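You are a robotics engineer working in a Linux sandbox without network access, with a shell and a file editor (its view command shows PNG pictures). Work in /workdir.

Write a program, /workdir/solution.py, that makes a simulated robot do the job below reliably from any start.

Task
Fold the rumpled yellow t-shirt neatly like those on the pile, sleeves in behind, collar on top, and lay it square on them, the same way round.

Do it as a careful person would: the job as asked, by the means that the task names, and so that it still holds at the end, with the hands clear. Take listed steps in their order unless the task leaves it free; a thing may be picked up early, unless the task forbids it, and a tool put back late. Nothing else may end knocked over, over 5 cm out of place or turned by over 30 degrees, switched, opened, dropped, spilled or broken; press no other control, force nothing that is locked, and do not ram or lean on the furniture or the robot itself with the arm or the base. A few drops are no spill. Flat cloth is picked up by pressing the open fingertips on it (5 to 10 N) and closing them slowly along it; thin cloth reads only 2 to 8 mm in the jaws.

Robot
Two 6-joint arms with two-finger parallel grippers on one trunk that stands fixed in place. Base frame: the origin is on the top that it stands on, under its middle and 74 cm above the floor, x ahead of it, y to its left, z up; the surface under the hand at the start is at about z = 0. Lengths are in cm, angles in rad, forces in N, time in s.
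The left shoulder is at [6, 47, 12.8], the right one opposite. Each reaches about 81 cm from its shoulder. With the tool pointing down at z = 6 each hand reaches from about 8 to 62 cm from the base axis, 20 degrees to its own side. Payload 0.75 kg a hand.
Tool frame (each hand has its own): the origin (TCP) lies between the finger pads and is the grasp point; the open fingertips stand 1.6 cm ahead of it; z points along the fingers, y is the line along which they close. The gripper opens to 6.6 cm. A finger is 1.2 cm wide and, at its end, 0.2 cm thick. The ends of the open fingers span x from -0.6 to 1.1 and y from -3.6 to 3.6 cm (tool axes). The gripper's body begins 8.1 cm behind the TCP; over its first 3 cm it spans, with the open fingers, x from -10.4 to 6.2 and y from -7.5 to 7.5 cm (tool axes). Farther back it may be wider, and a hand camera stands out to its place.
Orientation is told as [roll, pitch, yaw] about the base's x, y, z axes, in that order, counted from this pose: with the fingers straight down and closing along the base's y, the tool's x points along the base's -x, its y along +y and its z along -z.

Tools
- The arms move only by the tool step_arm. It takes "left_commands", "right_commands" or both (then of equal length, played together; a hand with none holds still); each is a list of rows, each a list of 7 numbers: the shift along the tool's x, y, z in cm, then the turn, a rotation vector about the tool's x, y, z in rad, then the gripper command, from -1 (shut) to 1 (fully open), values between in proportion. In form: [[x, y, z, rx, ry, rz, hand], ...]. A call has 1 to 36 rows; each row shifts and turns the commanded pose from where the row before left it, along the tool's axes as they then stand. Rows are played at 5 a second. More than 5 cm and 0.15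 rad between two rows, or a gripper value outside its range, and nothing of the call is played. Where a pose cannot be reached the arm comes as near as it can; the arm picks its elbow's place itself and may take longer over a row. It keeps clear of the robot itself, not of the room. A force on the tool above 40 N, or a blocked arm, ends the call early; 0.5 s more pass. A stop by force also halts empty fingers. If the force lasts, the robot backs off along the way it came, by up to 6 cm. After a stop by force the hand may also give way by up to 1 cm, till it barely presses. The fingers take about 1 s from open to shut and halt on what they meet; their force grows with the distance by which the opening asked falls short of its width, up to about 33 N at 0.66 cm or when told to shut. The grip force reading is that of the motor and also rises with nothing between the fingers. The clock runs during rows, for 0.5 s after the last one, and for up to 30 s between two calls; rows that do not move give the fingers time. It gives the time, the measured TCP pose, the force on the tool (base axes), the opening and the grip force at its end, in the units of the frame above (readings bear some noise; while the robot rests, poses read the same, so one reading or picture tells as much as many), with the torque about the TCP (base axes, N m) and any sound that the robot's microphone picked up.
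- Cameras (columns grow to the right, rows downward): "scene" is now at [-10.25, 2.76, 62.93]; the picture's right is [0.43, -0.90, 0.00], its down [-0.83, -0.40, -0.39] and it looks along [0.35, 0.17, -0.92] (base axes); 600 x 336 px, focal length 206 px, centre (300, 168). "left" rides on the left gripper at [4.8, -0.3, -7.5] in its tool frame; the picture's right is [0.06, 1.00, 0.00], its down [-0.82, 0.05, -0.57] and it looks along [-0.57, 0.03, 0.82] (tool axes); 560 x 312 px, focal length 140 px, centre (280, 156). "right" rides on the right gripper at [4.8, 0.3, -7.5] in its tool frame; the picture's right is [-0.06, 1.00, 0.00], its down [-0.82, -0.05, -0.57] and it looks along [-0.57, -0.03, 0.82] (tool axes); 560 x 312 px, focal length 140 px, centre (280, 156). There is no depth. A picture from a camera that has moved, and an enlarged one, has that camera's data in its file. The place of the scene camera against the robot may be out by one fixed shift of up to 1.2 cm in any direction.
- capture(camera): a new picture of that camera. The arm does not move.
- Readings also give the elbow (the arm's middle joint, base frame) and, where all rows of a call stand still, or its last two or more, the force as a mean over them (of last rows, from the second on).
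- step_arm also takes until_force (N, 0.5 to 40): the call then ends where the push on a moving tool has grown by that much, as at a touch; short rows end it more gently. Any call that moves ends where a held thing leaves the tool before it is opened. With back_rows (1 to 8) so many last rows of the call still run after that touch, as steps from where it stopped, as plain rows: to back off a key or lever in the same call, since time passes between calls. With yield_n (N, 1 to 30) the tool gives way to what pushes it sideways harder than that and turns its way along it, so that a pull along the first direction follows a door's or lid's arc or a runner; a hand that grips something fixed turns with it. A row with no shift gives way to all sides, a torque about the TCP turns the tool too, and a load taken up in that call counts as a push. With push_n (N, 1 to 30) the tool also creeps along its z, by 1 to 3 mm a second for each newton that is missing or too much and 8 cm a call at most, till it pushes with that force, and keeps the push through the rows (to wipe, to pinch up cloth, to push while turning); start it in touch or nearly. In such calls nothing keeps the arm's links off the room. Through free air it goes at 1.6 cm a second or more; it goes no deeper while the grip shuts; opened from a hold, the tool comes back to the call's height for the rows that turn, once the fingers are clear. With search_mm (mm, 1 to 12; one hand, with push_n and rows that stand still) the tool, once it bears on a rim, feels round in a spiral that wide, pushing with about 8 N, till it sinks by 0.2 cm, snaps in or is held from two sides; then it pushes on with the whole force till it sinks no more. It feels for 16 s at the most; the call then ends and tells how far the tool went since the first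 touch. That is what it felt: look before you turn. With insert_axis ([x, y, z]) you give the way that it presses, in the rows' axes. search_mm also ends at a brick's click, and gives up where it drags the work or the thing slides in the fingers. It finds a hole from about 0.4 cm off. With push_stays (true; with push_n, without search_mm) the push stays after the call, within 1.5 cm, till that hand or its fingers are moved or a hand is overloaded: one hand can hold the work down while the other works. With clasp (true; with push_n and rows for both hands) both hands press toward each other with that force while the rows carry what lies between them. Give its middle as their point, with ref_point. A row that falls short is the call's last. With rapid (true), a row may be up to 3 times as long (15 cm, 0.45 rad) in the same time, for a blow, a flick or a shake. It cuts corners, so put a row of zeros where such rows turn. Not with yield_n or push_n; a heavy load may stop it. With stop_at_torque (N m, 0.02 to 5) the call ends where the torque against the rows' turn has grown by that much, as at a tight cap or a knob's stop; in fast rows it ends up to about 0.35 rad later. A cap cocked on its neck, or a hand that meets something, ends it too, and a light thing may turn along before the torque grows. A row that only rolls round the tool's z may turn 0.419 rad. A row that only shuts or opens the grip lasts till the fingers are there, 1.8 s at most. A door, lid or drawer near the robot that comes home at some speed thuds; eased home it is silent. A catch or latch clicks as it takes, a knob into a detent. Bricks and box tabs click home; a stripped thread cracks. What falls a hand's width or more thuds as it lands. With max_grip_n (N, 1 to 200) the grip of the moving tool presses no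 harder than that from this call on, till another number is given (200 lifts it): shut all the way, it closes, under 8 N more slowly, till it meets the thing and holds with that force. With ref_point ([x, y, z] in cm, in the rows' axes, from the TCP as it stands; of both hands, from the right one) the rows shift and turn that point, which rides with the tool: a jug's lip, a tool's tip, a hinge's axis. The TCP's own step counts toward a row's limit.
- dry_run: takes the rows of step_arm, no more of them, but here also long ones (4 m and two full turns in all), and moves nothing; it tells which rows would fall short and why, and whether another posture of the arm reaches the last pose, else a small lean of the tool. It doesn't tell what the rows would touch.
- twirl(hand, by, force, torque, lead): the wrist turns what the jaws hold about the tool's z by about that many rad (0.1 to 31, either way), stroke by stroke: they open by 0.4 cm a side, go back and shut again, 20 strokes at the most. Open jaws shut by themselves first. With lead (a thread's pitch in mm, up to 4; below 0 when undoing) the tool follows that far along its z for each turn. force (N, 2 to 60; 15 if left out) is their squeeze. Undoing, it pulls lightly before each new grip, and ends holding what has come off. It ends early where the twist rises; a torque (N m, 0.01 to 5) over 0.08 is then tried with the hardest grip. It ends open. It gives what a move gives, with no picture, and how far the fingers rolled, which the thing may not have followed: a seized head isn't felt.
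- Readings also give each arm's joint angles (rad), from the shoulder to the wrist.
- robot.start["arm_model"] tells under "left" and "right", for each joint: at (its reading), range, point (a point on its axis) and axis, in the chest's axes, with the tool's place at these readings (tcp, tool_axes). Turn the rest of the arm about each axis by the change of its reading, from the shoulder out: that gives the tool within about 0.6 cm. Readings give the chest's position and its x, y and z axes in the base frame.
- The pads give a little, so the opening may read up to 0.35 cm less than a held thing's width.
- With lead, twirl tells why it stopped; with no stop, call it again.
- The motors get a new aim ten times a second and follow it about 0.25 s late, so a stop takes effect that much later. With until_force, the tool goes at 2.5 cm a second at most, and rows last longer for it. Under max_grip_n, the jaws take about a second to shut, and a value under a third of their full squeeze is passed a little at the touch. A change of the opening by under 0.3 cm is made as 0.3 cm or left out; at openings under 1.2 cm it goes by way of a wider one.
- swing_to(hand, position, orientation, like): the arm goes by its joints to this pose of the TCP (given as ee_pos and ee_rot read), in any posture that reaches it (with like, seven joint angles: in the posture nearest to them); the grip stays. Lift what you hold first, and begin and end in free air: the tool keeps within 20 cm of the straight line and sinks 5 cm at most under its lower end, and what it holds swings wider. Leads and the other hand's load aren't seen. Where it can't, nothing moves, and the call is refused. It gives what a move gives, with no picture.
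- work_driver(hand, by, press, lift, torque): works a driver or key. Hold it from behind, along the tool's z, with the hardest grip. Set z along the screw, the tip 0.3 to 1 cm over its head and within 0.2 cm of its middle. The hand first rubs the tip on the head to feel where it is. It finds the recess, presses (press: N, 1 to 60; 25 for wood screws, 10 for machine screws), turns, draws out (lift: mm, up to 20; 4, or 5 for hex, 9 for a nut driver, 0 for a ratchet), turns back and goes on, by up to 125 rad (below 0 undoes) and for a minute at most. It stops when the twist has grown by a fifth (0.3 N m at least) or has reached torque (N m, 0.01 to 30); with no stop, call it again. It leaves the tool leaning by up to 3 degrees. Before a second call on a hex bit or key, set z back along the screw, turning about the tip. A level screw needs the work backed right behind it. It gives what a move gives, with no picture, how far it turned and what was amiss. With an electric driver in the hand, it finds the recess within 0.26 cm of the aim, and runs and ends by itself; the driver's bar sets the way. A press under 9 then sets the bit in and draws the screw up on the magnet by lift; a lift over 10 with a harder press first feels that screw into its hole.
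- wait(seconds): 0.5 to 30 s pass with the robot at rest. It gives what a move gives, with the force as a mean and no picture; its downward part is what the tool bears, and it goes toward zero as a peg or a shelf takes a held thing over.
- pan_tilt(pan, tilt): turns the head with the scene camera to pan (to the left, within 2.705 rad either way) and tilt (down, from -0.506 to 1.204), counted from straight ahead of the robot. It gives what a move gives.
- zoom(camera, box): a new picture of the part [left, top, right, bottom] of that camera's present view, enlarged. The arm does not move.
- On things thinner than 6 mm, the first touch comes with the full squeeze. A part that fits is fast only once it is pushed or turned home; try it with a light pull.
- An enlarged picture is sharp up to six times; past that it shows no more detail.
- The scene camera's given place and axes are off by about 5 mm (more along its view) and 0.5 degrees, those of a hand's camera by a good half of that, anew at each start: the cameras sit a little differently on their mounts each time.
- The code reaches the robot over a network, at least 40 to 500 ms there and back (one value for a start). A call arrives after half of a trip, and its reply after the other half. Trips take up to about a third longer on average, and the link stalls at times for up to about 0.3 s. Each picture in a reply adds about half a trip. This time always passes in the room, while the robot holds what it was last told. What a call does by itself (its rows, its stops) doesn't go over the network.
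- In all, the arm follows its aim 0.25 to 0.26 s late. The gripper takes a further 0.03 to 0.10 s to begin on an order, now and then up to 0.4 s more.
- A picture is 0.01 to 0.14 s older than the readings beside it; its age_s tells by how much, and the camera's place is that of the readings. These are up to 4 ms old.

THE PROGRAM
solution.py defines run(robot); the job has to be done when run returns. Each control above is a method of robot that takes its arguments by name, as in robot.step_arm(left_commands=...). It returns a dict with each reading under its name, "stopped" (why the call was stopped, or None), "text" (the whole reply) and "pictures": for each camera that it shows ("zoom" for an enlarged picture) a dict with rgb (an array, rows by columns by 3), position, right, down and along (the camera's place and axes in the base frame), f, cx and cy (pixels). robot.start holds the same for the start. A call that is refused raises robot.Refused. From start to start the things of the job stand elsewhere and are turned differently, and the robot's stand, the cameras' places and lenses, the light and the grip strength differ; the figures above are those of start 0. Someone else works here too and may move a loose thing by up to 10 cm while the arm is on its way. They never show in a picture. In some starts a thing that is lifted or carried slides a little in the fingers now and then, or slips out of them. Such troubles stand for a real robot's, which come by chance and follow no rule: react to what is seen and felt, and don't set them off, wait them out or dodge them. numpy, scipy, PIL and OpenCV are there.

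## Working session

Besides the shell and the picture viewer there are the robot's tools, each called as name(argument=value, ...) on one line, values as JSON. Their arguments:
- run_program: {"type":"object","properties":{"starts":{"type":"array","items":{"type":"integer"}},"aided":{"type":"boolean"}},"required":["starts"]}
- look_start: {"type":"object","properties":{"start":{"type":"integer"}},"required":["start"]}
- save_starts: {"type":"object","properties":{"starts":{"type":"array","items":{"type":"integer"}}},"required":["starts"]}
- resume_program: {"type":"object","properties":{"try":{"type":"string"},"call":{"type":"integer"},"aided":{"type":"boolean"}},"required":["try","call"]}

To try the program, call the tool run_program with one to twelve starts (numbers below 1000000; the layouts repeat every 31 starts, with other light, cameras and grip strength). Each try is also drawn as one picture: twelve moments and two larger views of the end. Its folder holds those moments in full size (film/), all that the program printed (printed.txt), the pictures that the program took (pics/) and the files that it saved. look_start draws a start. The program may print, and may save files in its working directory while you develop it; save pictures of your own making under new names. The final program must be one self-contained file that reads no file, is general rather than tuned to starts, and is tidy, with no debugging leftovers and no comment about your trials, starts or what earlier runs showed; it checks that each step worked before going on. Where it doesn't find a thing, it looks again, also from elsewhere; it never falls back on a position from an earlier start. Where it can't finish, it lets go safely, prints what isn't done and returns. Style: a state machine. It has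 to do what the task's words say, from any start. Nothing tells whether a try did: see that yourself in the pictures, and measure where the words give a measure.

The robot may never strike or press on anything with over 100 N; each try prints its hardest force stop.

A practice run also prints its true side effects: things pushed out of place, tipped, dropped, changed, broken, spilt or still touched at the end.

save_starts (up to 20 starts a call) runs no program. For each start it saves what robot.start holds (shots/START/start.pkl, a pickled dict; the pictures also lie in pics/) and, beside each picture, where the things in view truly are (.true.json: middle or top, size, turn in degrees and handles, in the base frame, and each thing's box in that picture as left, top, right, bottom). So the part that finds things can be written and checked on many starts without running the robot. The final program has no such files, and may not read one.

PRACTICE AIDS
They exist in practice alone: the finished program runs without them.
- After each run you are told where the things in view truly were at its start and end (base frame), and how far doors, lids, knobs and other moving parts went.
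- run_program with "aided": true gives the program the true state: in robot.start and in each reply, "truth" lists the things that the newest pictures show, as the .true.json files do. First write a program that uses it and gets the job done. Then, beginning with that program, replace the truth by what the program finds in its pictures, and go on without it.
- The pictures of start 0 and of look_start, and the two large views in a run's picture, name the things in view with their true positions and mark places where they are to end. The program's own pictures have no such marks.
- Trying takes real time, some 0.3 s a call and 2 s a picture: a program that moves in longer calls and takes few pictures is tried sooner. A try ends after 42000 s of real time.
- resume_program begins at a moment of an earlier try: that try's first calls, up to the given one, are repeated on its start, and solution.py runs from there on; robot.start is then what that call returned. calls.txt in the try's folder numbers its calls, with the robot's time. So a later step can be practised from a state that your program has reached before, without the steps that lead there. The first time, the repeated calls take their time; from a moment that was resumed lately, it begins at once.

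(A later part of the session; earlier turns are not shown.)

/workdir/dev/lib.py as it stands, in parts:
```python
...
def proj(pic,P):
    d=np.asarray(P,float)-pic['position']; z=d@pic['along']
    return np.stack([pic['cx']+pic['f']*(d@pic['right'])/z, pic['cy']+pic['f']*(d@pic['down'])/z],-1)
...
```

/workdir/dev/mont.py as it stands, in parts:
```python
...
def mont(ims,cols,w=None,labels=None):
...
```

View /workdir/view/a.png

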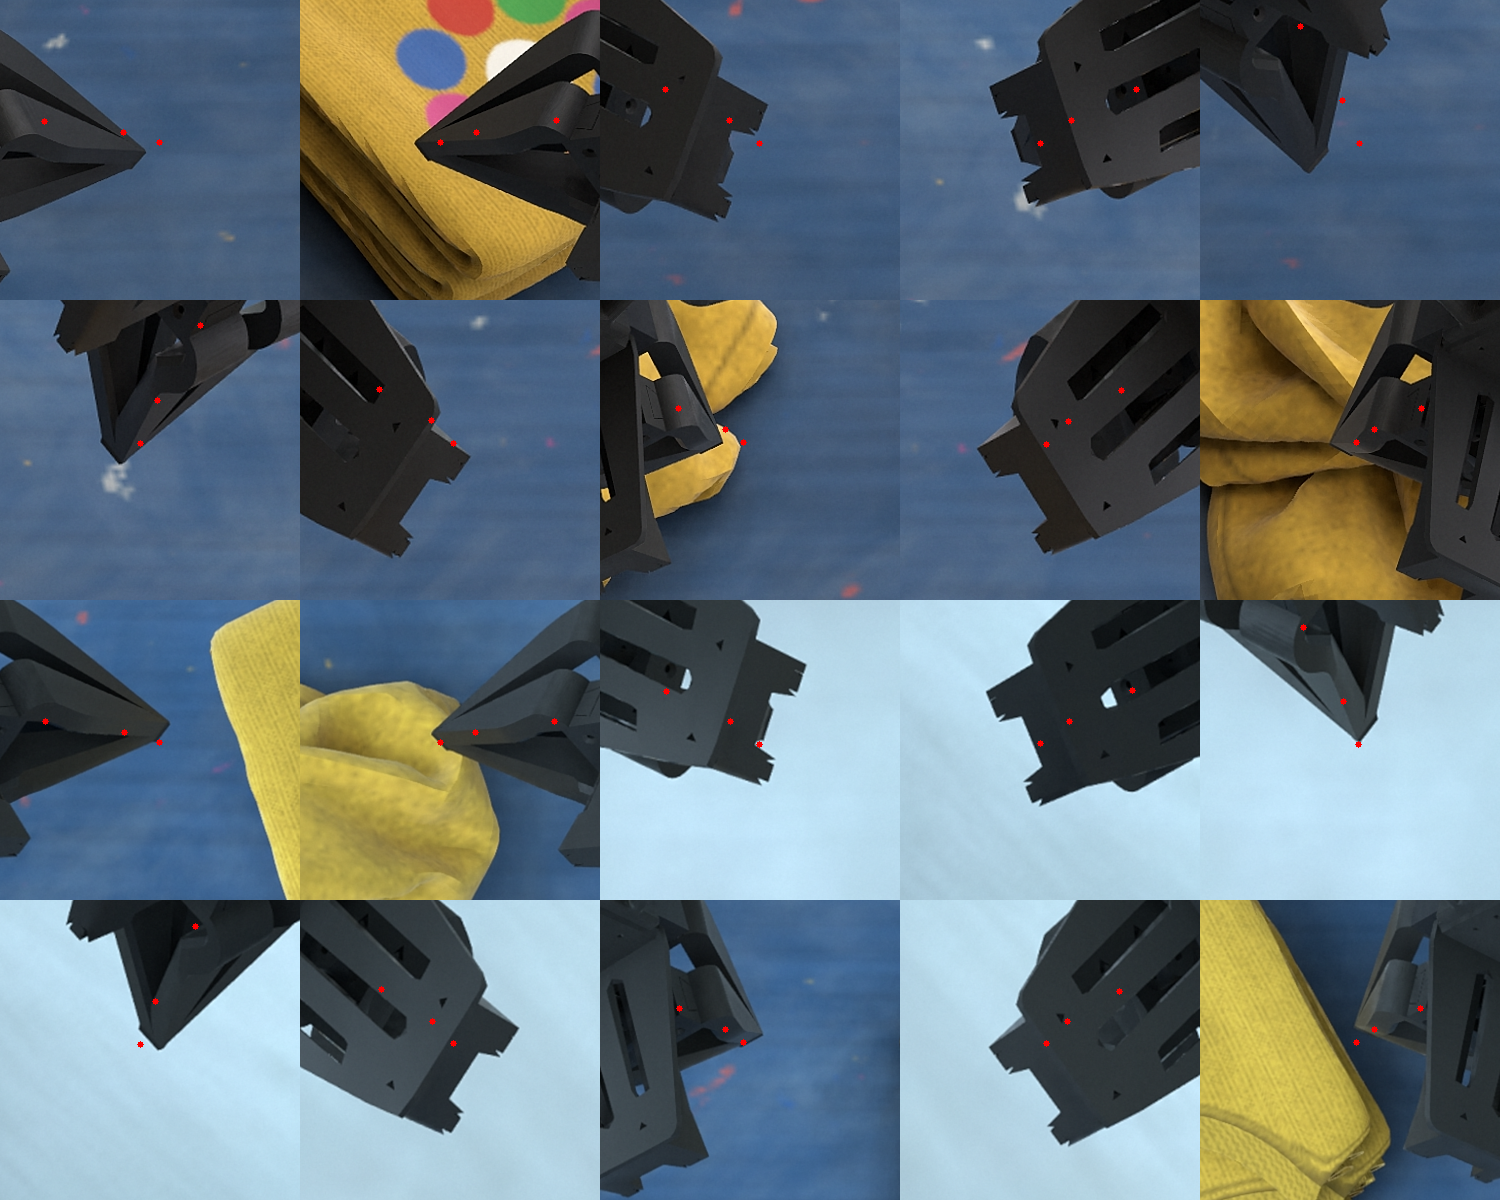

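```bash
cd /workdir; cut -c1-260 runs/006_start5/log.txt | grep -v '^$' | tail -n 22 | grep -v ', tilt'; grep -h cal runs/006_start13/log.txt | sed 's/F=[^]]*]//g; s/w=[^|]*//g'
```

```text
[6] cal t=6.4 real=10 | l p=[18.3 28.1 12.1] e=[0.3 0.1 0.1] er=[ 0.01 -0.01  0.01] F=[1.7, -0.1, 2.4] w=0.0 gf=23.1 | r p=[ 18.2 -28.3  12.1] e=[ 0.2 -0.3  0.1] er=[-0.01 -0.01 -0.  ] F=[0.5, -0.1, 2.7] w=0.0 gf=23.0
[9] cal t=9.4 real=15 | l p=[44.7 25.  11.9] e=[-0.3 -0.  -0.1] er=[ 0.01  0.   -0.01] F=[-5.7, 2.7, -0.4] w=0.0 gf=24.4 | r p=[ 44.4 -25.1  11.8] e=[-0.6 -0.1 -0.2] er=[-0.01 -0.    0.01] F=[-5.0, -3.4, -0.8] w=0.0 gf=22.8
[12] cal t=11.8 real=19 | l p=[44.8 25.2 11.9] e=[-0.2  0.2 -0.1] er=[ 0.01 -0.   -0.  ] F=[-6.3, 4.3, -1.3] w=0.0 gf=23.9 | r p=[ 44.8 -25.1  11.9] e=[-0.2 -0.1 -0.1] er=[-0.01 -0.    0.  ] F=[-6.6, -3.3, -1.6] w=0.0 gf=22.4
[15] cal t=14.4 real=24 | l p=[45.   3.6 11.4] e=[-0.   0.6 -0.7] er=[0.02 0.01 0.01] F=[-6.4, 6.0, 0.0] w=0.0 gf=23.2 | r p=[ 30.2 -34.8  12. ] e=[0.2 0.1 0. ] er=[-0.01  0.    0.  ] F=[2.0, 2.7, 0.8] w=0.0 gf=21.8
[18] cal t=17.5 real=29 | l p=[18.4 -4.8 10.6] e=[ 0.4  0.2 -1.4] er=[ 0.04 -0.01  0.  ] F=[1.4, -7.0, -0.9] w=0.0 gf=22.9 | r p=[ 30. -35.  12.] e=[ 0.   0.  -0.1] er=[-0.01 -0.    0.  ] F=[2.1, 1.6, 0.0] w=0.0 gf=22.6
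[21] cal t=21.2 real=35 | l p=[30.2 34.9 12.1] e=[ 0.1 -0.1  0.1] er=[ 0.01 -0.   -0.  ] F=[2.8, -4.3, -0.8] w=0.0 gf=23.7 | r p=[45.2 -3.8 11.5] e=[ 0.2 -0.8 -0.5] er=[-0.02 -0.   -0.01] F=[-6.4, -6.2, -0.8] w=0.0 gf=22.9
[24] cal t=24.2 real=40 | l p=[30.1 34.9 12. ] e=[ 0.1 -0.1  0. ] er=[ 0.01 -0.   -0.  ] F=[4.2, -2.7, 0.3] w=0.0 gf=23.2 | r p=[18.4  4.7 10.6] e=[ 0.4 -0.3 -1.4] er=[-0.03 -0.01  0.  ] F=[1.7, 5.9, -2.0] w=0.0 gf=22.7
[28] above t=31.2 real=51 | l p=[44.3 30.2  4.9] e=[0.3 0.2 0.4] er=[-0.   -0.    0.01] F=[0.3, -1.3, 2.8] w=3.95 gf=0.1
[29] pushed t=34.4 real=57 | l p=[44.  29.1  1.6] e=[ 0.  -0.9 -0.9] er=[-0.01 -0.01 -0.01] F=[-0.8, -4.7, 7.1] w=0.0 gf=25.4
[30] up t=35.6 real=60 | l p=[43.7 30.2  5.6] e=[-0.3  0.2 -2.4] er=[ 0.01  0.02 -0.  ] F=[-0.1, 0.2, -3.6] w=0.0 gf=24.8
[31] park t=38.0 real=64 | l p=[33.3 46.9 23.4] e=[ 0.3 -0.1 -1.6] er=[-0.  0. -0.] F=[6.1, -1.2, 3.1] w=3.92 gf=0.1
[32] above t=41.7 real=70 | l p=[48.2  5.8 12.1] e=[0.2 0.8 7.6] er=[0.02 0.01 0.02] F=[-5.5, 4.8, 0.5] w=3.92 gf=0.0
[33] pushed t=42.9 real=73 | l p=[48.4  5.6  9.6] e=[0.4 0.6 7.1] er=[0.03 0.02 0.02] F=[11.3, -11.1, -0.6] w=3.92 gf=0.0
[34] up t=43.9 real=74 | l p=[48.2  5.8 12.6] e=[0.1 0.8 4.6] er=[0.02 0.   0.02] F=[-5.0, 5.1, -0.4] w=0.0 gf=24.6
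[35] park t=45.4 real=77 | l p=[48.1  5.8 12.8] e=[ 15.1 -41.2 -12.2] er=[-0.02 -0.08 -0.77] F=[0.4, -0.3, 0.1] w=1.99 gf=0.1
[36] above t=49.1 real=83 | r p=[46.3 -2.4 14.9] e=[-1.7 -7.4 10.4] er=[-0.05  0.06 -0.12] F=[-9.3, -12.0, -2.4] w=3.95 gf=0.1
[37] pushed t=50.2 real=85 | r p=[46.3 -2.4 14.9] e=[-1.7 -7.4 12.4] er=[-0.05  0.06 -0.12] F=[-9.3, -11.7, -2.1] w=3.95 gf=0.1
[38] up t=51.5 real=88 | r p=[46.4 -2.  20.3] e=[-1.6 -7.  12.3] er=[-0.05  0.06 -0.12] F=[-9.3, -10.9, -4.9] w=0.0 gf=22.7
[39] park t=52.7 real=90 | r p=[46.7 -1.7 24.5] e=[13.7 45.3 -0.5] er=[ 0.18 -0.4   0.76] F=[-3.3, -3.1, 0.2] w=3.99 gf=0.2
[6] cal t=8.2 real=12 | l p=[18.2 28.  12. ] e=[ 0.2 -0.   0. ] er=[-0.01 -0.01  0.  ]  | r p=[ 18.1 -28.   12.4] e=[0.1 0.  0.4] er=[ 0.02 -0.   -0.  ]  
[9] cal t=11.5 real=17 | l p=[44.7 25.2 11.8] e=[-0.3  0.2 -0.2] er=[-0.    0.01 -0.01]  | r p=[ 44.5 -25.1  12.1] e=[-0.5 -0.1  0.1] er=[0.01 0.01 0.01]  
[12] cal t=14.1 real=22 | l p=[44.8 25.3 11.8] e=[-0.1  0.3 -0.2] er=[-0.01  0.    0.  ]  | r p=[ 44.7 -25.2  12. ] e=[-0.3 -0.2 -0. ] er=[0.01 0.   0.  ]  
[15] cal t=17.2 real=27 | l p=[44.8  3.3 11.9] e=[-0.2  0.3 -0.1] er=[0.01 0.01 0.  ]  | r p=[ 30.2 -35.1  12.1] e=[ 0.2 -0.1  0.1] er=[ 0.02  0.   -0.  ]  
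[18] cal t=20.4 real=32 | l p=[18.2 -4.9 10.9] e=[ 0.2  0.1 -1.1] er=[ 0.02 -0.    0.  ]  | r p=[ 30.1 -35.2  12.1] e=[ 0.1 -0.2  0.1] er=[ 0.02  0.   -0.  ]  
[21] cal t=24.3 real=38 | l p=[30.  34.5 12.1] e=[-0.  -0.5  0.1] er=[-0. -0. -0.]  | r p=[45.  -3.7 11.9] e=[-0.  -0.7 -0.1] er=[ 0.    0.01 -0.01]  
[24] cal t=27.5 real=43 | l p=[29.9 34.5 12.1] e=[-0.1 -0.5  0.1] er=[-0.01 -0.    0.  ]  | r p=[18.   4.8 11.3] e=[ 0.  -0.2 -0.7] er=[-0.02 -0.   -0.  ]  
```

```bash
cd /workdir; cat > dev/tipcal.py <<'E'
import sys; sys.path.insert(0,'/workdir/dev')
from lib import *; from mont import mont
def unproj(pic,uv,z):
    d=pic['along']+pic['right']*(uv[0]-pic['cx'])/pic['f']+pic['down']*(uv[1]-pic['cy'])/pic['f']
    return pic['position']+d*(z-pic['position'][2])/d[2]
def findtip(pic,p,R):
    im=cv2.GaussianBlur(pic['rgb'].astype(np.float32),(0,0),1.5)
    mx=im.max(2); sat=(mx-im.min(2))/(mx+10)
    dark=((sat<0.3)&(mx<110)).astype(np.uint8)
    dark=cv2.morphologyEx(dark,cv2.MORPH_OPEN,np.ones((3,3)))
    tip=p+R@[0.25,0,1.6]; u=proj(pic,tip); b=proj(pic,tip-4*R[:,2]); ppc=pic['f']/np.linalg.norm(tip-pic['position'])
    d=(u-b)/np.linalg.norm(u-b)
    n,lab,st,_=cv2.connectedComponentsWithStats(dark); k=1+st[1:,4].argmax()
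    v,w=np.nonzero(lab==k); q=np.stack([w,v],1)+.5; q=q[np.linalg.norm(q-u,axis=1)<3.5*ppc]
    a=q@d; m=q[a>a.max()-0.35*ppc].mean(0); m=m+d*(a.max()-m@d)
    return m,tip
if __name__=='__main__':
    ims=[]
    for s in [0, 1, 2, 5, 10, 13, 18, 19, 23, 25, 28, 30]:
        D=pickle.load(open(f'runs/006_start{s}/D.pkl','rb')); o=f'{s:2d} '
        for k in (0,8,6,1,13,11):
            sd,p,R,pic=D['tips'][k]; m,tip=findtip(pic,p,R); e=unproj(pic,m,tip[2])-tip
            o+=f'| {sd[0]}({tip[0]:.0f},{tip[1]:3.0f}) {e[0]:5.1f} {e[1]:5.1f} '
            im=pic['rgb'][...,::-1].copy(); cv2.circle(im,tuple(m.astype(int)),3,(0,0,255),-1); ims.append(im[88:248,220:380])
        print(o)
    cv2.imwrite('view/a.png',mont(ims,12,120))
E
python3 dev/tipcal.py
```

```text
 0 | l(19, 27)   1.1   0.7 | l(19, -6)   0.2  -0.1 | l(45,  3)  -0.8  -1.3 | r(19,-27)   0.5   0.1 | r(19,  6)  -2.2  -1.3 | r(46, -3)   0.7   0.7 
 1 | l(19, 28)   0.4   0.1 | l(18, -5)   1.4   0.7 | l(45,  3)  -0.2  -0.6 | r(19,-27)   0.0   0.5 | r(19,  6)  -2.4  -1.1 | r(46, -3)  -0.4   0.5 
 2 | l(19, 27)   0.2  -0.1 | l(19, -5)  -3.2  -1.7 | l(45,  3)  -1.0  -1.3 | r(19,-28)   0.2   1.2 | r(18,  6)  -2.0   1.3 | r(46, -3)  -2.1   2.7 
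 5 | l(19, 28)   0.2  -0.8 | l(19, -6)  -1.2   0.2 | l(46,  3)  -1.4  -1.5 | r(19,-28)   0.2   0.2 | r(19,  5)   0.2   0.1 | r(46, -3)  -1.0   1.1 
10 | l(19, 27)   0.7  -0.2 | l(19, -6)   0.5  -0.7 | l(46,  3)  -1.0  -1.3 | r(19,-28)   0.3   0.2 | r(19,  6)   0.7   0.1 | r(46, -3)  -0.6   1.6 
13 | l(19, 27)  -0.5   0.5 | l(18, -6)   0.2   0.8 | l(45,  3)  -1.0  -0.3 | r(18,-27)  -0.2   0.8 | r(18,  6)  -0.1   0.9 | r(46, -3)  -1.2   1.8 
18 | l(19, 28)  -1.8   0.8 | l(18, -6)   0.1   0.9 | l(45,  3)  -1.7   2.1 | r(19,-28)  -1.4   1.0 | r(19,  5)  -1.5   1.4 | r(46, -3)  -1.8   2.8 
19 | l(19, 28)   1.4   0.7 | l(19, -5)  -2.3   1.2 | l(45,  3)   0.0  -0.9 | r(18,-28)   1.5   0.0 | r(19,  6)  -3.0   0.1 | r(46, -3)  -0.5   1.4 
23 | l(19, 28)  -0.1   0.5 | l(19, -6)  -2.0  -2.9 | l(46,  3)  -1.1  -0.2 | r(19,-28)   1.0   2.7 | r(19,  6)  -1.9  -0.6 | r(46, -3)  -1.3   1.8 
25 | l(19, 28)  -0.1  -1.3 | l(18, -5)   0.7  -2.8 | l(45,  3)  -2.3  -2.6 | r(19,-28)  -0.6  -0.5 | r(18,  6)  -0.1  -0.3 | r(46, -3)  -1.8  -0.4 
28 | l(19, 28)   1.4  -0.2 | l(18, -5)  -3.6  -0.9 | l(45,  3)   0.3  -1.1 | r(19,-27)   1.3  -0.5 | r(19,  6)   0.4  -1.1 | r(46, -3)   0.8  -0.8 
30 | l(19, 28)  -1.7  -3.1 | l(18, -6)  -1.1  -2.6 | l(45,  3)  -1.9  -0.4 | r(19,-28)  -0.1  -0.5 | r(18,  6)  -2.7   2.4 | r(46, -3)  -1.2   1.4 
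```

View /workdir/view/a.png

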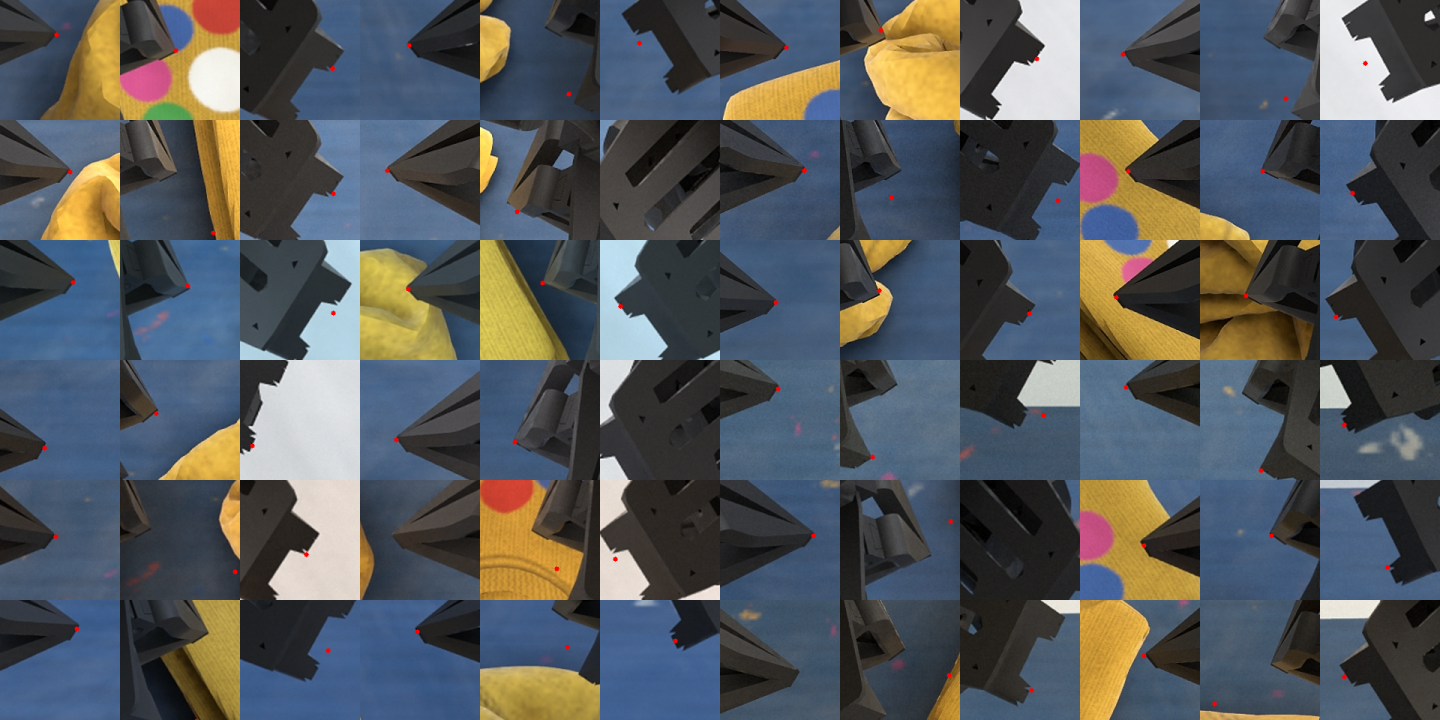

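```bash
cd /workdir; sed -i 's/for k in (0,8,6,1,13,11):/for k in (0,4,1,5):/; s/mont(ims,12,120)/mont(ims,12,110)/' dev/tipcal.py; python3 dev/tipcal.py
```

```text
 0 | l(19, 27)   1.1   0.7 | l(45, 25)   0.8   0.9 | r(19,-27)   0.5   0.1 | r(45,-25)   0.2  -0.2 
 1 | l(19, 28)   0.4   0.1 | l(45, 25)  -0.3   0.3 | r(19,-27)   0.0   0.5 | r(45,-25)  -0.5   0.2 
 2 | l(19, 27)   0.2  -0.1 | l(45, 25)  -0.5   0.1 | r(19,-28)   0.2   1.2 | r(45,-25)  -0.3   0.3 
 5 | l(19, 28)   0.2  -0.8 | l(45, 25)  -0.6  -0.5 | r(19,-28)   0.2   0.2 | r(45,-25)  -0.3  -0.0 
10 | l(19, 27)   0.7  -0.2 | l(45, 25)   0.3  -0.2 | r(19,-28)   0.3   0.2 | r(45,-25)  -0.0  -0.4 
13 | l(19, 27)  -0.5   0.5 | l(45, 25)  -1.0   1.2 | r(18,-27)  -0.2   0.8 | r(45,-25)  -0.7   0.9 
18 | l(19, 28)  -1.8   0.8 | l(45, 25)  -1.7   0.8 | r(19,-28)  -1.4   1.0 | r(45,-25)  -2.1   0.8 
19 | l(19, 28)   1.4   0.7 | l(45, 25)   1.4   0.9 | r(18,-28)   1.5   0.0 | r(45,-25)   1.7  -0.3 
23 | l(19, 28)  -0.1   0.5 | l(45, 25)  -1.1   0.8 | r(19,-28)   1.0   2.7 | r(45,-25)  -1.0   0.9 
25 | l(19, 28)  -0.1  -1.3 | l(45, 25)  -0.6  -0.9 | r(19,-28)  -0.6  -0.5 | r(45,-26)  -0.7  -0.6 
28 | l(19, 28)   1.4  -0.2 | l(45, 25)   2.3  -0.1 | r(19,-27)   1.3  -0.5 | r(45,-25)   2.7  -0.8 
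30 | l(19, 28)  -1.7  -3.1 | l(45, 25)  -1.4  -2.4 | r(19,-28)  -0.1  -0.5 | r(45,-25)  -3.0   2.4 
```

View /workdir/view/a.png

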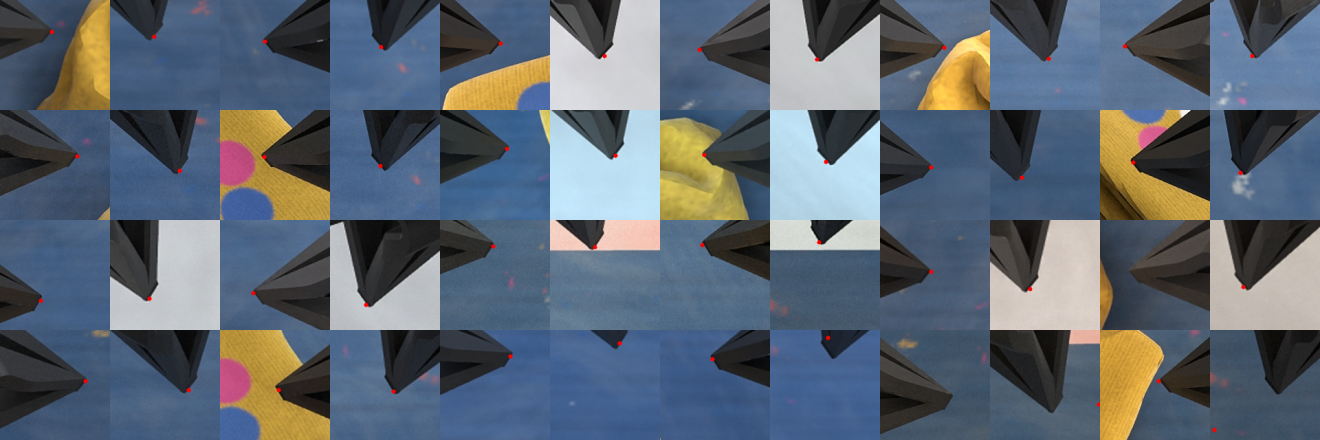

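```bash
cd /workdir; mkdir -p src
cat > src/a_geometry.py <<'E'
import math

import cv2
import numpy as np
from scipy.optimize import least_squares
from scipy.spatial.transform import Rotation

SIDES = ("left", "right")
OTHER = {"left": "right", "right": "left"}
SIGN = {"left": 1.0, "right": -1.0}
UP = np.array([0.0, 0.0, 1.0])

# The robot (cm, rad).
SHOULDER = {side: np.array([6.0, 47.0 * SIGN[side], 12.8]) for side in SIDES}
UPPER_ARM, FOREARM, HAND = 30.6, 30.0, 20.0
WRIST_REACH = 58.0
WRIST_BEND = 2.08
TOOL_DOWN = np.diag([-1.0, 1.0, -1.0])
FULL_OPENING = 6.6
FINGERTIP = np.array([0.25, 0.0, 1.6])
GRIPPER_HULL = np.array(
    [[6.2, 0, -7], [2.5, 7.5, -8.1], [2.5, -7.5, -8.1], [-2.5, 7.5, -8.1], [-2.5, -7.5, -8.1],
     [2.5, 0, -8.1], [2, 4, -4], [2, -4, -4], [-10.4, 2.5, -8.1], [-10.4, -2.5, -8.1],
     [-13, 0, -12], [4, 0, -14], [4, 4, -20], [4, -4, -20]])
POST_FOOT, POST_TOP = np.array([1.0, 0.0, 0.0]), np.array([-16.0, 0.0, 52.0])
POST_RADIUS, POST_FOOT_RADIUS, ARM_FOOT_RADIUS = 2.5, 5.0, 10.7


class Setback(Exception):
    """A step did not work; the job looks again and goes on from what it sees."""


# ---------------------------------------------------------------- geometry

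def unit(vector):
    vector = np.asarray(vector, float)
    return vector / (np.linalg.norm(vector, axis=-1, keepdims=True) + 1e-9)


def heading(vector):
    return math.atan2(vector[1], vector[0])


def direction(angle):
    return np.stack([np.cos(angle), np.sin(angle)], -1)


def wrapped(angle, period=2 * math.pi):
    return (angle + period / 2) % period - period / 2


def at_height(xy, z):
    xy = np.asarray(xy, float)[..., :2]
    return np.concatenate([xy, np.broadcast_to(z, xy.shape[:-1])[..., None]], -1)


def turn(rotation_vector):
    return Rotation.from_rotvec(rotation_vector).as_matrix()


def turn_between(start, end):
    """The rotation vector, in the axes of start, that leads from start to end."""
    return Rotation.from_matrix(start.T @ end).as_rotvec()


def tool_axes(yaw, tilt):
    """The tool leaning by tilt towards yaw, its fingers closing level and across yaw."""
    angles = np.stack(np.broadcast_arrays(-np.asarray(tilt, float), yaw), -1)
    return Rotation.from_euler("yz", angles).as_matrix() @ TOOL_DOWN


def bearing(side, point):
    return heading(np.asarray(point)[:2] - SHOULDER[side][:2])


def outward(side, point, tilt):
    """The pose at point with the tool leaning straight away from the arm's shoulder."""
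    return np.asarray(point, float), tool_axes(bearing(side, point), tilt)


def arm_posture(side, point, axes):
    """Shoulder-to-wrist distance and wrist bend for one pose or many."""
    wrist = point - HAND * axes[..., 2] - SHOULDER[side]
    span = np.linalg.norm(wrist, axis=-1)
    inner = np.arccos(np.clip((span ** 2 + FOREARM ** 2 - UPPER_ARM ** 2) / (2 * span * FOREARM), -1, 1))
    slope = np.arctan2(np.hypot(wrist[..., 0], wrist[..., 1]), wrist[..., 2]) + inner
    forearm = at_height(unit(wrist[..., :2]) * np.sin(slope)[..., None], np.cos(slope))
    return span, np.arccos(np.clip((forearm * axes[..., 2]).sum(-1), -1, 1))


def within_reach(side, point, axes):
    """The nearest pose that the arm holds without stretching out or overbending its wrist."""
    for _ in range(400):
        span, bend = arm_posture(side, point, axes)
        if span <= WRIST_REACH and bend <= WRIST_BEND:
            break
        away = unit(point - SHOULDER[side])
        if axes[:, 2] @ away > 0.9:
            point = point - 0.1 * away
        else:
            axes = turn(0.01 * unit(np.cross(axes[:, 2], away))) @ axes
    return point, axes


def box_distance(local, half_size):
    """Signed distance of points from a rectangle about the origin."""
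    beyond = np.abs(local) - half_size
    return np.linalg.norm(np.maximum(beyond, 0), axis=-1) + np.minimum(beyond.max(-1), 0)


class Frame:
    """Axes on the table: v runs towards a shirt's collar and u to the right of that."""

    def __init__(self, origin, angle):
        self.origin = np.asarray(origin, float)
        self.angle = float(angle)
        self.v = direction(self.angle)
        self.u = np.array([self.v[1], -self.v[0]])

    def world(self, local):
        local = np.asarray(local, float)
        return self.origin + local[..., :1] * self.u + local[..., 1:] * self.v

    def local(self, points):
        offset = np.asarray(points, float)[..., :2] - self.origin
        return np.stack([offset @ self.u, offset @ self.v], -1)
E
cat > src/b_motion.py <<'E'


# ---------------------------------------------------------------- motion

class Arms:
    """Moves both hands through poses given in the base frame."""

    ROW_SHIFT, ROW_TURN, ROWS_PER_CALL = 4.5, 0.14, 36
    PRESS_N, PRESS_DEPTH = 6.0, 0.6

    def __init__(self, robot):
        self.robot = robot
        self.reading = robot.start
        self.aim = {side: self.pose(side) for side in SIDES}
        self.opening = {side: self.width(side) if self.width(side) > 1.5 else 0.0 for side in SIDES}

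    def pose(self, side):
        axes = Rotation.from_euler("xyz", self.reading[side + "_ee_rot"]).as_matrix() @ TOOL_DOWN
        return np.array(self.reading[side + "_ee_pos"], float), axes

    def place(self, side):
        return self.pose(side)[0]

    def width(self, side):
        return float(self.reading[side + "_grip_width"])

    def holds_cloth(self, side):
        return self.opening[side] == 0 and self.width(side) > 0.04

    def wait(self, seconds):
        self.reading = self.robot.wait(seconds=seconds)

    def play(self, tracks, **options):
        """Plays one (point, axes, opening) per row and hand; tells whether a stop ended it."""
        count = len(next(iter(tracks.values())))
        for first in range(0, count, self.ROWS_PER_CALL):
            commands, passed = {}, {}
            for side, track in tracks.items():
                point, axes = self.aim[side]
                passed[side] = [(point, axes, self.opening[side])] + track[first:first + self.ROWS_PER_CALL]
                rows = []
                for next_point, next_axes, opening in passed[side][1:]:
                    rows.append([*(axes.T @ (next_point - point)).tolist(),
                                 *turn_between(axes, next_axes).tolist(),
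                                 float(np.clip(2 * opening / FULL_OPENING - 1, -1, 1))])
                    point, axes = next_point, next_axes
                commands[side + "_commands"] = rows
            self.reading = self.robot.step_arm(**commands, **options)
            stopped = bool(self.reading["stopped"])
            for side, poses in passed.items():
                self.aim[side], self.opening[side] = poses[-1][:2], poses[-1][2]
                if stopped:
                    self.aim[side] = self._where_stopped(side, poses)
            if stopped:
                return True
        return False

    def _where_stopped(self, side, poses):
        """The pose on the commanded line that lies nearest to where the tool is."""
        point, axes = self.pose(side)
        line = [pose for start, end in zip(poses, poses[1:]) for pose in self._between(start, end, 8)]
        best = min(line, key=lambda pose: np.linalg.norm(pose[0] - point)
                   + 5 * np.linalg.norm(turn_between(pose[1], axes)))
        return best[:2] if np.linalg.norm(best[0] - point) < 2.5 else (point, axes)

    @staticmethod
    def _between(start, end, count):
        twist = turn_between(start[1], end[1])
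        return [(start[0] + (end[0] - start[0]) * t, start[1] @ turn(twist * t), end[2])
                for t in np.arange(1, count + 1) / count]

    def move(self, ways, speed=ROW_SHIFT, openings=None, rest=0, **options):
        """Takes the hands together through their lists of (point, axes), at speed cm a row."""
        sides = list(ways)
        opening = {side: (openings or {}).get(side, self.opening[side]) for side in sides}
        fine = {side: [] for side in sides}
        here = {side: (*self.aim[side], opening[side]) for side in sides}
        for index in range(max(map(len, ways.values()))):
            goal = {}
            for side in sides:
                point, axes = ways[side][min(index, len(ways[side]) - 1)]
                goal[side] = (np.asarray(point, float), here[side][1] if axes is None else axes, opening[side])
            count = 1 + int(8 * max(self._rows_needed(here[side], goal[side], speed) for side in sides))
            for side in sides:
                fine[side] += [(*within_reach(side, point, axes), width)
                               for point, axes, width in self._between(here[side], goal[side], count)]
            here = goal
        tracks = {side: [] for side in sides}
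        last = {side: self.aim[side] for side in sides}
        count = len(fine[sides[0]])
        for index in range(count):
            if index + 1 == count or max(
                    self._rows_needed(last[side], fine[side][index + 1], speed) for side in sides) > 1:
                steps = math.ceil(max(self._rows_needed(last[side], fine[side][index], self.ROW_SHIFT)
                                      for side in sides) + 1e-9)
                for side in sides:
                    tracks[side] += self._between(last[side], fine[side][index], steps)
                    last[side] = fine[side][index]
        stopped = self.play({side: track + track[-1:] * rest for side, track in tracks.items()}, **options)
        if not stopped:
            self._check_arrival(sides)
        elif "until_force" not in options:
            raise Setback("a move was stopped: " + str(self.reading["stopped"]))
        return stopped

    def _rows_needed(self, start, end, speed):
        return max(np.linalg.norm(end[0] - start[0]) / speed,
                   np.linalg.norm(turn_between(start[1], end[1])) / self.ROW_TURN)

    def _check_arrival(self, sides):
        for side in sides:
            if np.linalg.norm(self.place(side) - self.aim[side][0]) > 4.5:
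                self.aim[side] = self.pose(side)
                raise Setback(f"the {side} hand fell short of its pose")

    def settle(self, goals, tolerance=0.35):
        """Takes out what the soft joints leave between the hands and their goals."""
        errors = {side: goal - self.place(side) for side, goal in goals.items()}
        ways = {side: [(self.aim[side][0] + np.clip(error, -2, 2), None)]
                for side, error in errors.items() if np.linalg.norm(error) > tolerance}
        if ways:
            self.move(ways)

    def set_opening(self, openings):
        self.play({side: [(*self.aim[side], opening)] for side, opening in openings.items()})

    def press_and_shut(self, heights):
        """Lowers the open fingertips to the cloth, presses lightly and shuts them slowly."""
        tracks = {}
        for side, height in heights.items():
            point, axes = self.aim[side]
            drop = np.clip(self.place(side)[2] - height, 0, 8) * UP
            opening = self.opening[side]
            tracks[side] = ([(point - 0.6 * drop, axes, opening)] + [(point - drop, axes, opening)] * 5
                            + [(point - drop, axes, opening * part) for part in (0.6, 0.3, 0.0)])
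        stopped = self.play(tracks, push_n=self.PRESS_N)
        for side in heights:
            point, axes = self.aim[side]
            sunk = (self.place(side)[2] - self.PRESS_DEPTH - point[2]) / axes[2, 2]
            self.aim[side] = point + sunk * axes[:, 2], axes
        if stopped:
            raise Setback("a pinch was stopped: " + str(self.reading["stopped"]))

    def swing(self, side, point, axes):
        """Goes to a pose by the joints, which also frees an arm that is stuck."""
        angles = Rotation.from_matrix(axes @ TOOL_DOWN).as_euler("xyz")
        self.reading = self.robot.swing_to(hand=side, position=point.tolist(), orientation=angles.tolist())
        self.aim[side] = (point, axes) if np.linalg.norm(self.place(side) - point) < 3 else self.pose(side)
E
cat > src/c_vision.py <<'E'


# ---------------------------------------------------------------- pictures

class View:
    """One picture with its camera, put right by a shift and a small turn of the camera."""

    def __init__(self, picture, correction=np.zeros(6)):
        self.rgb = np.asarray(picture["rgb"])
        self.position = np.asarray(picture["position"], float) + correction[:3]
        self.axes = np.array([picture[key] for key in ("right", "down", "along")], float).T @ turn(correction[3:])
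        self.f = float(picture["f"])
        self.centre = np.array([picture["cx"], picture["cy"]], float)

    def pixel(self, points):
        local = (np.asarray(points, float) - self.position) @ self.axes
        return self.centre + self.f * local[..., :2] / np.maximum(local[..., 2:], 1e-3)

    def ray(self, pixels):
        return unit(at_height((np.asarray(pixels, float) - self.centre) / self.f, 1.0) @ self.axes.T)

    def on_plane(self, pixels, point, normal):
        rays = self.ray(pixels)
        return self.position + rays * (((point - self.position) @ normal) / (rays @ normal))[..., None]

    def sample(self, image, points):
        """The values of an image of this view at a 2-D array of points in the room."""
        where = np.clip(self.pixel(points) - 0.5, -1e4, 1e4).astype(np.float32)
        return cv2.remap(image, where[..., 0], where[..., 1], cv2.INTER_LINEAR)

    def covered_by(self, corners):
        """The pixels inside the convex hull of some points in the room."""
        mask = np.zeros(self.rgb.shape[:2], np.uint8)
        if ((corners - self.position) @ self.axes[:, 2]).min() > 1:
            cv2.fillConvexPoly(mask, cv2.convexHull(np.round(self.pixel(corners) - 0.5).astype(np.int32)), 1)
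        return mask > 0


class Grid:
    """A raster over a rectangle of a plane; rows run along the first coordinate."""

    def __init__(self, low, high, per_cm):
        self.low, self.per_cm = np.asarray(low, float), per_cm
        self.shape = tuple(np.ceil((np.asarray(high) - self.low) * per_cm).astype(int))

    def points(self, cells=None):
        if cells is None:
            cells = np.stack(np.indices(self.shape), -1)
        return self.low + cells / self.per_cm

    def cells(self, points):
        return (np.asarray(points, float)[..., :2] - self.low) * self.per_cm

    def filled(self, polygon):
        mask = np.zeros(self.shape, np.uint8)
        cv2.fillPoly(mask, [np.round(16 * self.cells(polygon)[:, ::-1]).astype(np.int32)], 1, shift=4)
        return mask > 0


class Region:
    """A patch of a plane, with its outline and the signed distance from it (negative inside)."""

    def __init__(self, grid, mask):
        self.grid, self.mask = grid, mask
        inside = mask.astype(np.uint8)
        outer = cv2.distanceTransform(1 - inside, cv2.DIST_L2, cv2.DIST_MASK_PRECISE)
        inner = cv2.distanceTransform(inside, cv2.DIST_L2, cv2.DIST_MASK_PRECISE)
        self.field = cv2.GaussianBlur(np.where(mask, 0.5 - inner, outer - 0.5) / grid.per_cm, (0, 0), 0.8)
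        contour = max(cv2.findContours(inside, cv2.RETR_EXTERNAL, cv2.CHAIN_APPROX_NONE)[0], key=len)
        self.outline = resampled(grid.points(contour[:, 0, ::-1]), 0.25)
        self.area = mask.sum() / grid.per_cm ** 2
        self.centre = grid.points(np.argwhere(mask).mean(0))

    def distance(self, points):
        cells = self.grid.cells(points)
        held = np.clip(cells, 0, np.array(self.grid.shape) - 1.001)
        whole = held.astype(int)
        i, j = whole[..., 0], whole[..., 1]
        a, b = held[..., 0] - i, held[..., 1] - j
        field = self.field
        return ((field[i, j] * (1 - b) + field[i, j + 1] * b) * (1 - a)
                + (field[i + 1, j] * (1 - b) + field[i + 1, j + 1] * b) * a
                + np.abs(cells - held).sum(-1) / self.grid.per_cm)

    def nearest_edge(self, point):
        return self.outline[np.linalg.norm(self.outline - point, axis=1).argmin()]


def resampled(polygon, spacing):
    """Evenly spaced points round a closed polygon."""
    closed = np.vstack([polygon, polygon[:1]])
    along = np.concatenate([[0], np.cumsum(np.linalg.norm(np.diff(closed, axis=0), axis=1))])
    marks = np.linspace(0, along[-1], max(3, round(along[-1] / spacing)), endpoint=False)
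    return np.stack([np.interp(marks, along, closed[:, k]) for k in (0, 1)], -1)


def yellow(rgb):
    """The pixels of the cloth's colour, in light and in shade."""
    red, green, blue = cv2.split(cv2.GaussianBlur(rgb.astype(np.float32), (0, 0), 0.8))
    return ((np.minimum(red, 1.25 * green) - blue > 0.27 * red + 5) & (green < 1.13 * red) & (green > 0.48 * red))


def opened(mask, size):
    kernel = cv2.getStructuringElement(cv2.MORPH_ELLIPSE, (size, size))
    return cv2.morphologyEx(mask.astype(np.uint8), cv2.MORPH_OPEN, kernel) > 0


def widened(mask, size):
    return cv2.dilate(mask.astype(np.uint8), cv2.getStructuringElement(cv2.MORPH_ELLIPSE, (size, size))) > 0


def patches(mask, least=1):
    """The connected parts of a mask with their holes filled, the largest first."""
    contours = cv2.findContours(mask.astype(np.uint8), cv2.RETR_EXTERNAL, cv2.CHAIN_APPROX_NONE)[0]
    return [cv2.drawContours(np.zeros(mask.shape, np.uint8), [contour], -1, 1, cv2.FILLED) > 0
            for contour in sorted(contours, key=cv2.contourArea, reverse=True) if cv2.contourArea(contour) >= least]
E
cat > src/d_pattern.py <<'E'


# ---------------------------------------------------------------- the shirt's pattern

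# Half of the flat shirt's outline (cm): u from its middle line, v from its hem.
NECK, COLLAR_TIP, COLLAR_FOOT = (0.0, 43.0), (5.6, 44.0), (7.0, 43.0)
SHOULDER_TIP, CUFF_TOP, CUFF_FOOT = (13.2, 40.3), (24.5, 33.0), (18.8, 24.5)
ARMPIT, HEM_CORNER = (15.3, 26.0), (15.3, 0.0)
HALF_OUTLINE = np.array([NECK, COLLAR_TIP, COLLAR_FOOT, SHOULDER_TIP, CUFF_TOP, CUFF_FOOT, ARMPIT, HEM_CORNER])
OUTLINE = np.vstack([HALF_OUTLINE, HALF_OUTLINE[:0:-1] * (-1, 1)])
MIDDLE = np.array([0.0, 22.0])
PATTERN_GRID = Grid((-45, -20), (45, 65), 4)
PATTERN = Region(PATTERN_GRID, PATTERN_GRID.filled(OUTLINE))
KNOTS = np.array([(u, v) for u in (-15, 0, 15) for v in (0, 14, 28, 42)] + [(-24, 30), (24, 30)], float)


def mirrored(points, crease):
    """Points reflected in a crease, given as the angle of its outward normal and its offset."""
    normal = direction(crease[0])
    return points - 2 * (points @ normal - crease[1])[..., None] * normal


def beyond(points, crease):
    return points @ direction(crease[0]) - crease[1]


class Fit:
    """The pattern laid on a silhouette: placed, slightly warped and folded along at most one crease."""

    def __init__(self, silhouette, frame, crease):
        self.silhouette, self.frame, self.crease = silhouette, frame, crease
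        self.warp = np.zeros_like(KNOTS)
        self.edge = silhouette.outline[::4]
        self.rim = resampled(OUTLINE, 1.5)
        self.rigid_error = self.error = math.inf

    def _shift(self, local):
        weights = np.exp(-((local[..., None, :] - KNOTS) ** 2).sum(-1) / (2 * 9.0 ** 2))
        return weights @ self.warp / (weights.sum(-1, keepdims=True) + 0.05)

    def unfolded(self, local):
        local = np.asarray(local, float)
        return self.frame.world(local + self._shift(local))

    def world(self, local):
        points = self.unfolded(local)
        if self.crease is None:
            return points
        return np.where(beyond(points, self.crease)[..., None] > 0, mirrored(points, self.crease), points)

    def _pattern_distance(self, points):
        local = self.frame.local(points)
        return PATTERN.distance(local - self._shift(local - self._shift(local)))

    def gaps(self):
        """How far the silhouette's edge is from the pattern's, and the pattern is outside it."""
        off_edge = self._pattern_distance(self.edge)
        if self.crease is not None:
            off_edge = np.minimum(off_edge, self._pattern_distance(mirrored(self.edge, self.crease)))
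            off_edge = np.maximum(off_edge, beyond(self.edge, self.crease))
        return np.concatenate([off_edge, np.maximum(self.silhouette.distance(self.world(self.rim)), 0)])

    def refine(self, warped):
        def residuals(values):
            self.frame = Frame(values[:2], values[2])
            if self.crease is not None:
                self.crease = values[3:5]
            if warped:
                self.warp = values[5:].reshape(-1, 2)
            return np.concatenate([self.gaps(), 0.3 * self.warp.ravel()])

        start = [*self.frame.origin, self.frame.angle, *((0, 0) if self.crease is None else self.crease)]
        start = np.concatenate([start, self.warp.ravel() if warped else []])
        scale = np.concatenate([[1, 1, 0.04, 0.03, 1], np.ones(len(start) - 5)])
        best = least_squares(lambda step: residuals(start + step * scale), np.zeros(len(start)),
                             loss="soft_l1", f_scale=0.7, max_nfev=25).x
        residuals(start + best * scale)
        self.error = float(np.sqrt(np.mean(np.minimum(np.abs(self.gaps()), 4) ** 2)))
        if not warped:
            self.rigid_error = self.error
        return self

    def lies_single(self, local, margin):
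        """Whether no other part of the shirt lies within margin of a point of the pattern."""
        if self.crease is None:
            return True
        point = self.unfolded(local)
        return bool(self._pattern_distance(mirrored(point, self.crease)) > margin)


def likely_creases(silhouette):
    """The long straight stretches of the silhouette's hull."""
    hull = cv2.convexHull(silhouette.outline.astype(np.float32))
    corners = cv2.approxPolyDP(hull, 1.6, True)[:, 0].astype(float)
    creases = []
    for start, end in zip(corners, np.roll(corners, -1, 0)):
        normal = unit([end[1] - start[1], start[0] - end[0]])
        normal *= np.sign((start - silhouette.centre) @ normal)
        if np.linalg.norm(end - start) > 13:
            creases.append(np.array([heading(normal), start @ normal]))
    return creases


def rough_frames(silhouette, crease, count):
    """The best few placings of the pattern from a coarse search."""
    edge, rim = resampled(silhouette.outline, 4.0), resampled(OUTLINE, 5.0) - MIDDLE
    span = 6 if crease is None else 15
    steps = np.arange(-span, span + 1, 2.5)
    middles = silhouette.centre + np.stack(np.meshgrid(steps, steps), -1).reshape(-1, 1, 2)
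    found = []
    for angle in np.radians(np.arange(0, 360, 10)):
        frame = Frame((0, 0), angle)
        off_edge = PATTERN.distance(frame.local(edge - middles) + MIDDLE)
        laid = middles + frame.world(rim)
        if crease is not None:
            off_edge = np.minimum(off_edge, PATTERN.distance(frame.local(mirrored(edge, crease) - middles) + MIDDLE))
            off_edge = np.maximum(off_edge, beyond(edge, crease))
            laid = np.where(beyond(laid, crease)[..., None] > 0, mirrored(laid, crease), laid)
        cost = np.minimum(np.abs(off_edge), 4).mean(1) + np.clip(silhouette.distance(laid), 0, 4).mean(1)
        found.append((cost.min(), Frame(middles[cost.argmin(), 0] - frame.world(MIDDLE), angle)))
    dips = [entry for k, entry in enumerate(found) if entry[0] <= min(found[k - 1][0], found[(k + 1) % 36][0])]
    return [frame for _, frame in sorted(dips, key=lambda entry: entry[0])[:count]]


def fit_pattern(silhouette):
    """The ways in which the shirt, flat or folded once, explains a silhouette; the best first."""
    fits = [Fit(silhouette, frame, crease).refine(False)
            for crease in [None] + likely_creases(silhouette) for frame in rough_frames(silhouette, crease, 3)]
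    fits.sort(key=lambda fit: fit.rigid_error)
    chosen = fits[:4] + [fit for fit in fits[4:] if fit.crease is None][:1]
    return sorted((fit.refine(True) for fit in chosen), key=lambda fit: fit.error + fit.rigid_error)
E
cat > dev/build.py <<'E'
import glob
s=''.join(open(f).read() for f in sorted(glob.glob('/workdir/src/*.py')))
open('/workdir/dev/sol.py','w').write(s)
E
cat > dev/draw.py <<'E'
import numpy as np, cv2, json
from sol import *
def loadview(f,corr=np.zeros(6)):
    d=json.load(open(f[:-4]+'.json')); d['rgb']=cv2.imread(f)[...,::-1].copy(); return View(d,corr)
class Canvas:
    def __init__(S,view,c,half=32,ppc=7,z=0.4,frame=None):
        S.f=frame or Frame(c,0); S.half=half; S.ppc=ppc
        t=(np.arange(2*half*ppc)+.5)/ppc-half
        S.im=view.sample(view.rgb,at_height(S.f.world(np.stack(np.meshgrid(t,-t),-1)),z))[...,::-1].copy()
    def px(S,p): l=S.f.local(p); return np.round(np.stack([l[...,0]+S.half,S.half-l[...,1]],-1)*S.ppc-.5).astype(np.int32)
    def line(S,p,col,closed=True): cv2.polylines(S.im,[S.px(np.array(p))],closed,col,1,cv2.LINE_AA)
    def dot(S,p,col,r=3):
        for q in np.atleast_2d(S.px(np.array(p))): cv2.circle(S.im,tuple(map(int,q)),r,col,-1)
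    def text(S,t,row=0):
        for c,w in(((0,0,0),3),((255,255,255),1)): cv2.putText(S.im,t,(3,S.im.shape[0]-6-15*row),0,0.42,c,w)
    def fit(S,f,col=(0,0,255)):
        S.line(f.world(resampled(OUTLINE,0.7)),col); S.dot(f.world(NECK),col)
E
python3 dev/build.py; python3 - <<'E'
import sys,time; sys.path.insert(0,'dev')
from draw import *; from mont import mont
ims=[]
for s,n in ((12,25),(13,36),(14,36),(16,25)):
    v=loadview(f'runs/005_start{s}/pics/0{n}_zoom.png')
    g=Grid((5,-15),(65,45),5); m=patches(opened(v.sample(yellow(v.rgb).astype(np.float32),at_height(g.points(),0.5))>.5,3))[0]
    sil=Region(g,m); t=time.time(); F=fit_pattern(sil); print(s,sil.area,time.time()-t,[(round(f.rigid_error,2),round(f.error,2),f.crease is None) for f in F])
    c=Canvas(v,sil.centre); c.fit(F[0]); ims.append(c.im)
cv2.imwrite('view/a.png',mont(ims,4))
E
```

```text
12 506.36 2.0299086570739746 [(2.2, 0.34, False), (2.21, 0.35, False), (2.23, 0.34, False), (2.22, 0.42, False), (3.2, 0.4, True)]
13 998.44 2.1343908309936523 [(0.61, 0.35, False), (0.61, 0.36, False), (1.62, 0.42, False), (1.63, 0.47, False), (2.28, 0.46, True)]
14 930.32 2.23872447013855 [(0.46, 0.24, False), (0.46, 0.24, False), (1.16, 0.32, False), (1.89, 0.53, False), (2.24, 0.3, True)]
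16 951.68 2.2607333660125732 [(0.95, 0.4, False), (0.95, 0.4, False), (1.27, 0.45, False), (1.9, 1.01, False), (2.53, 0.41, True)]
```

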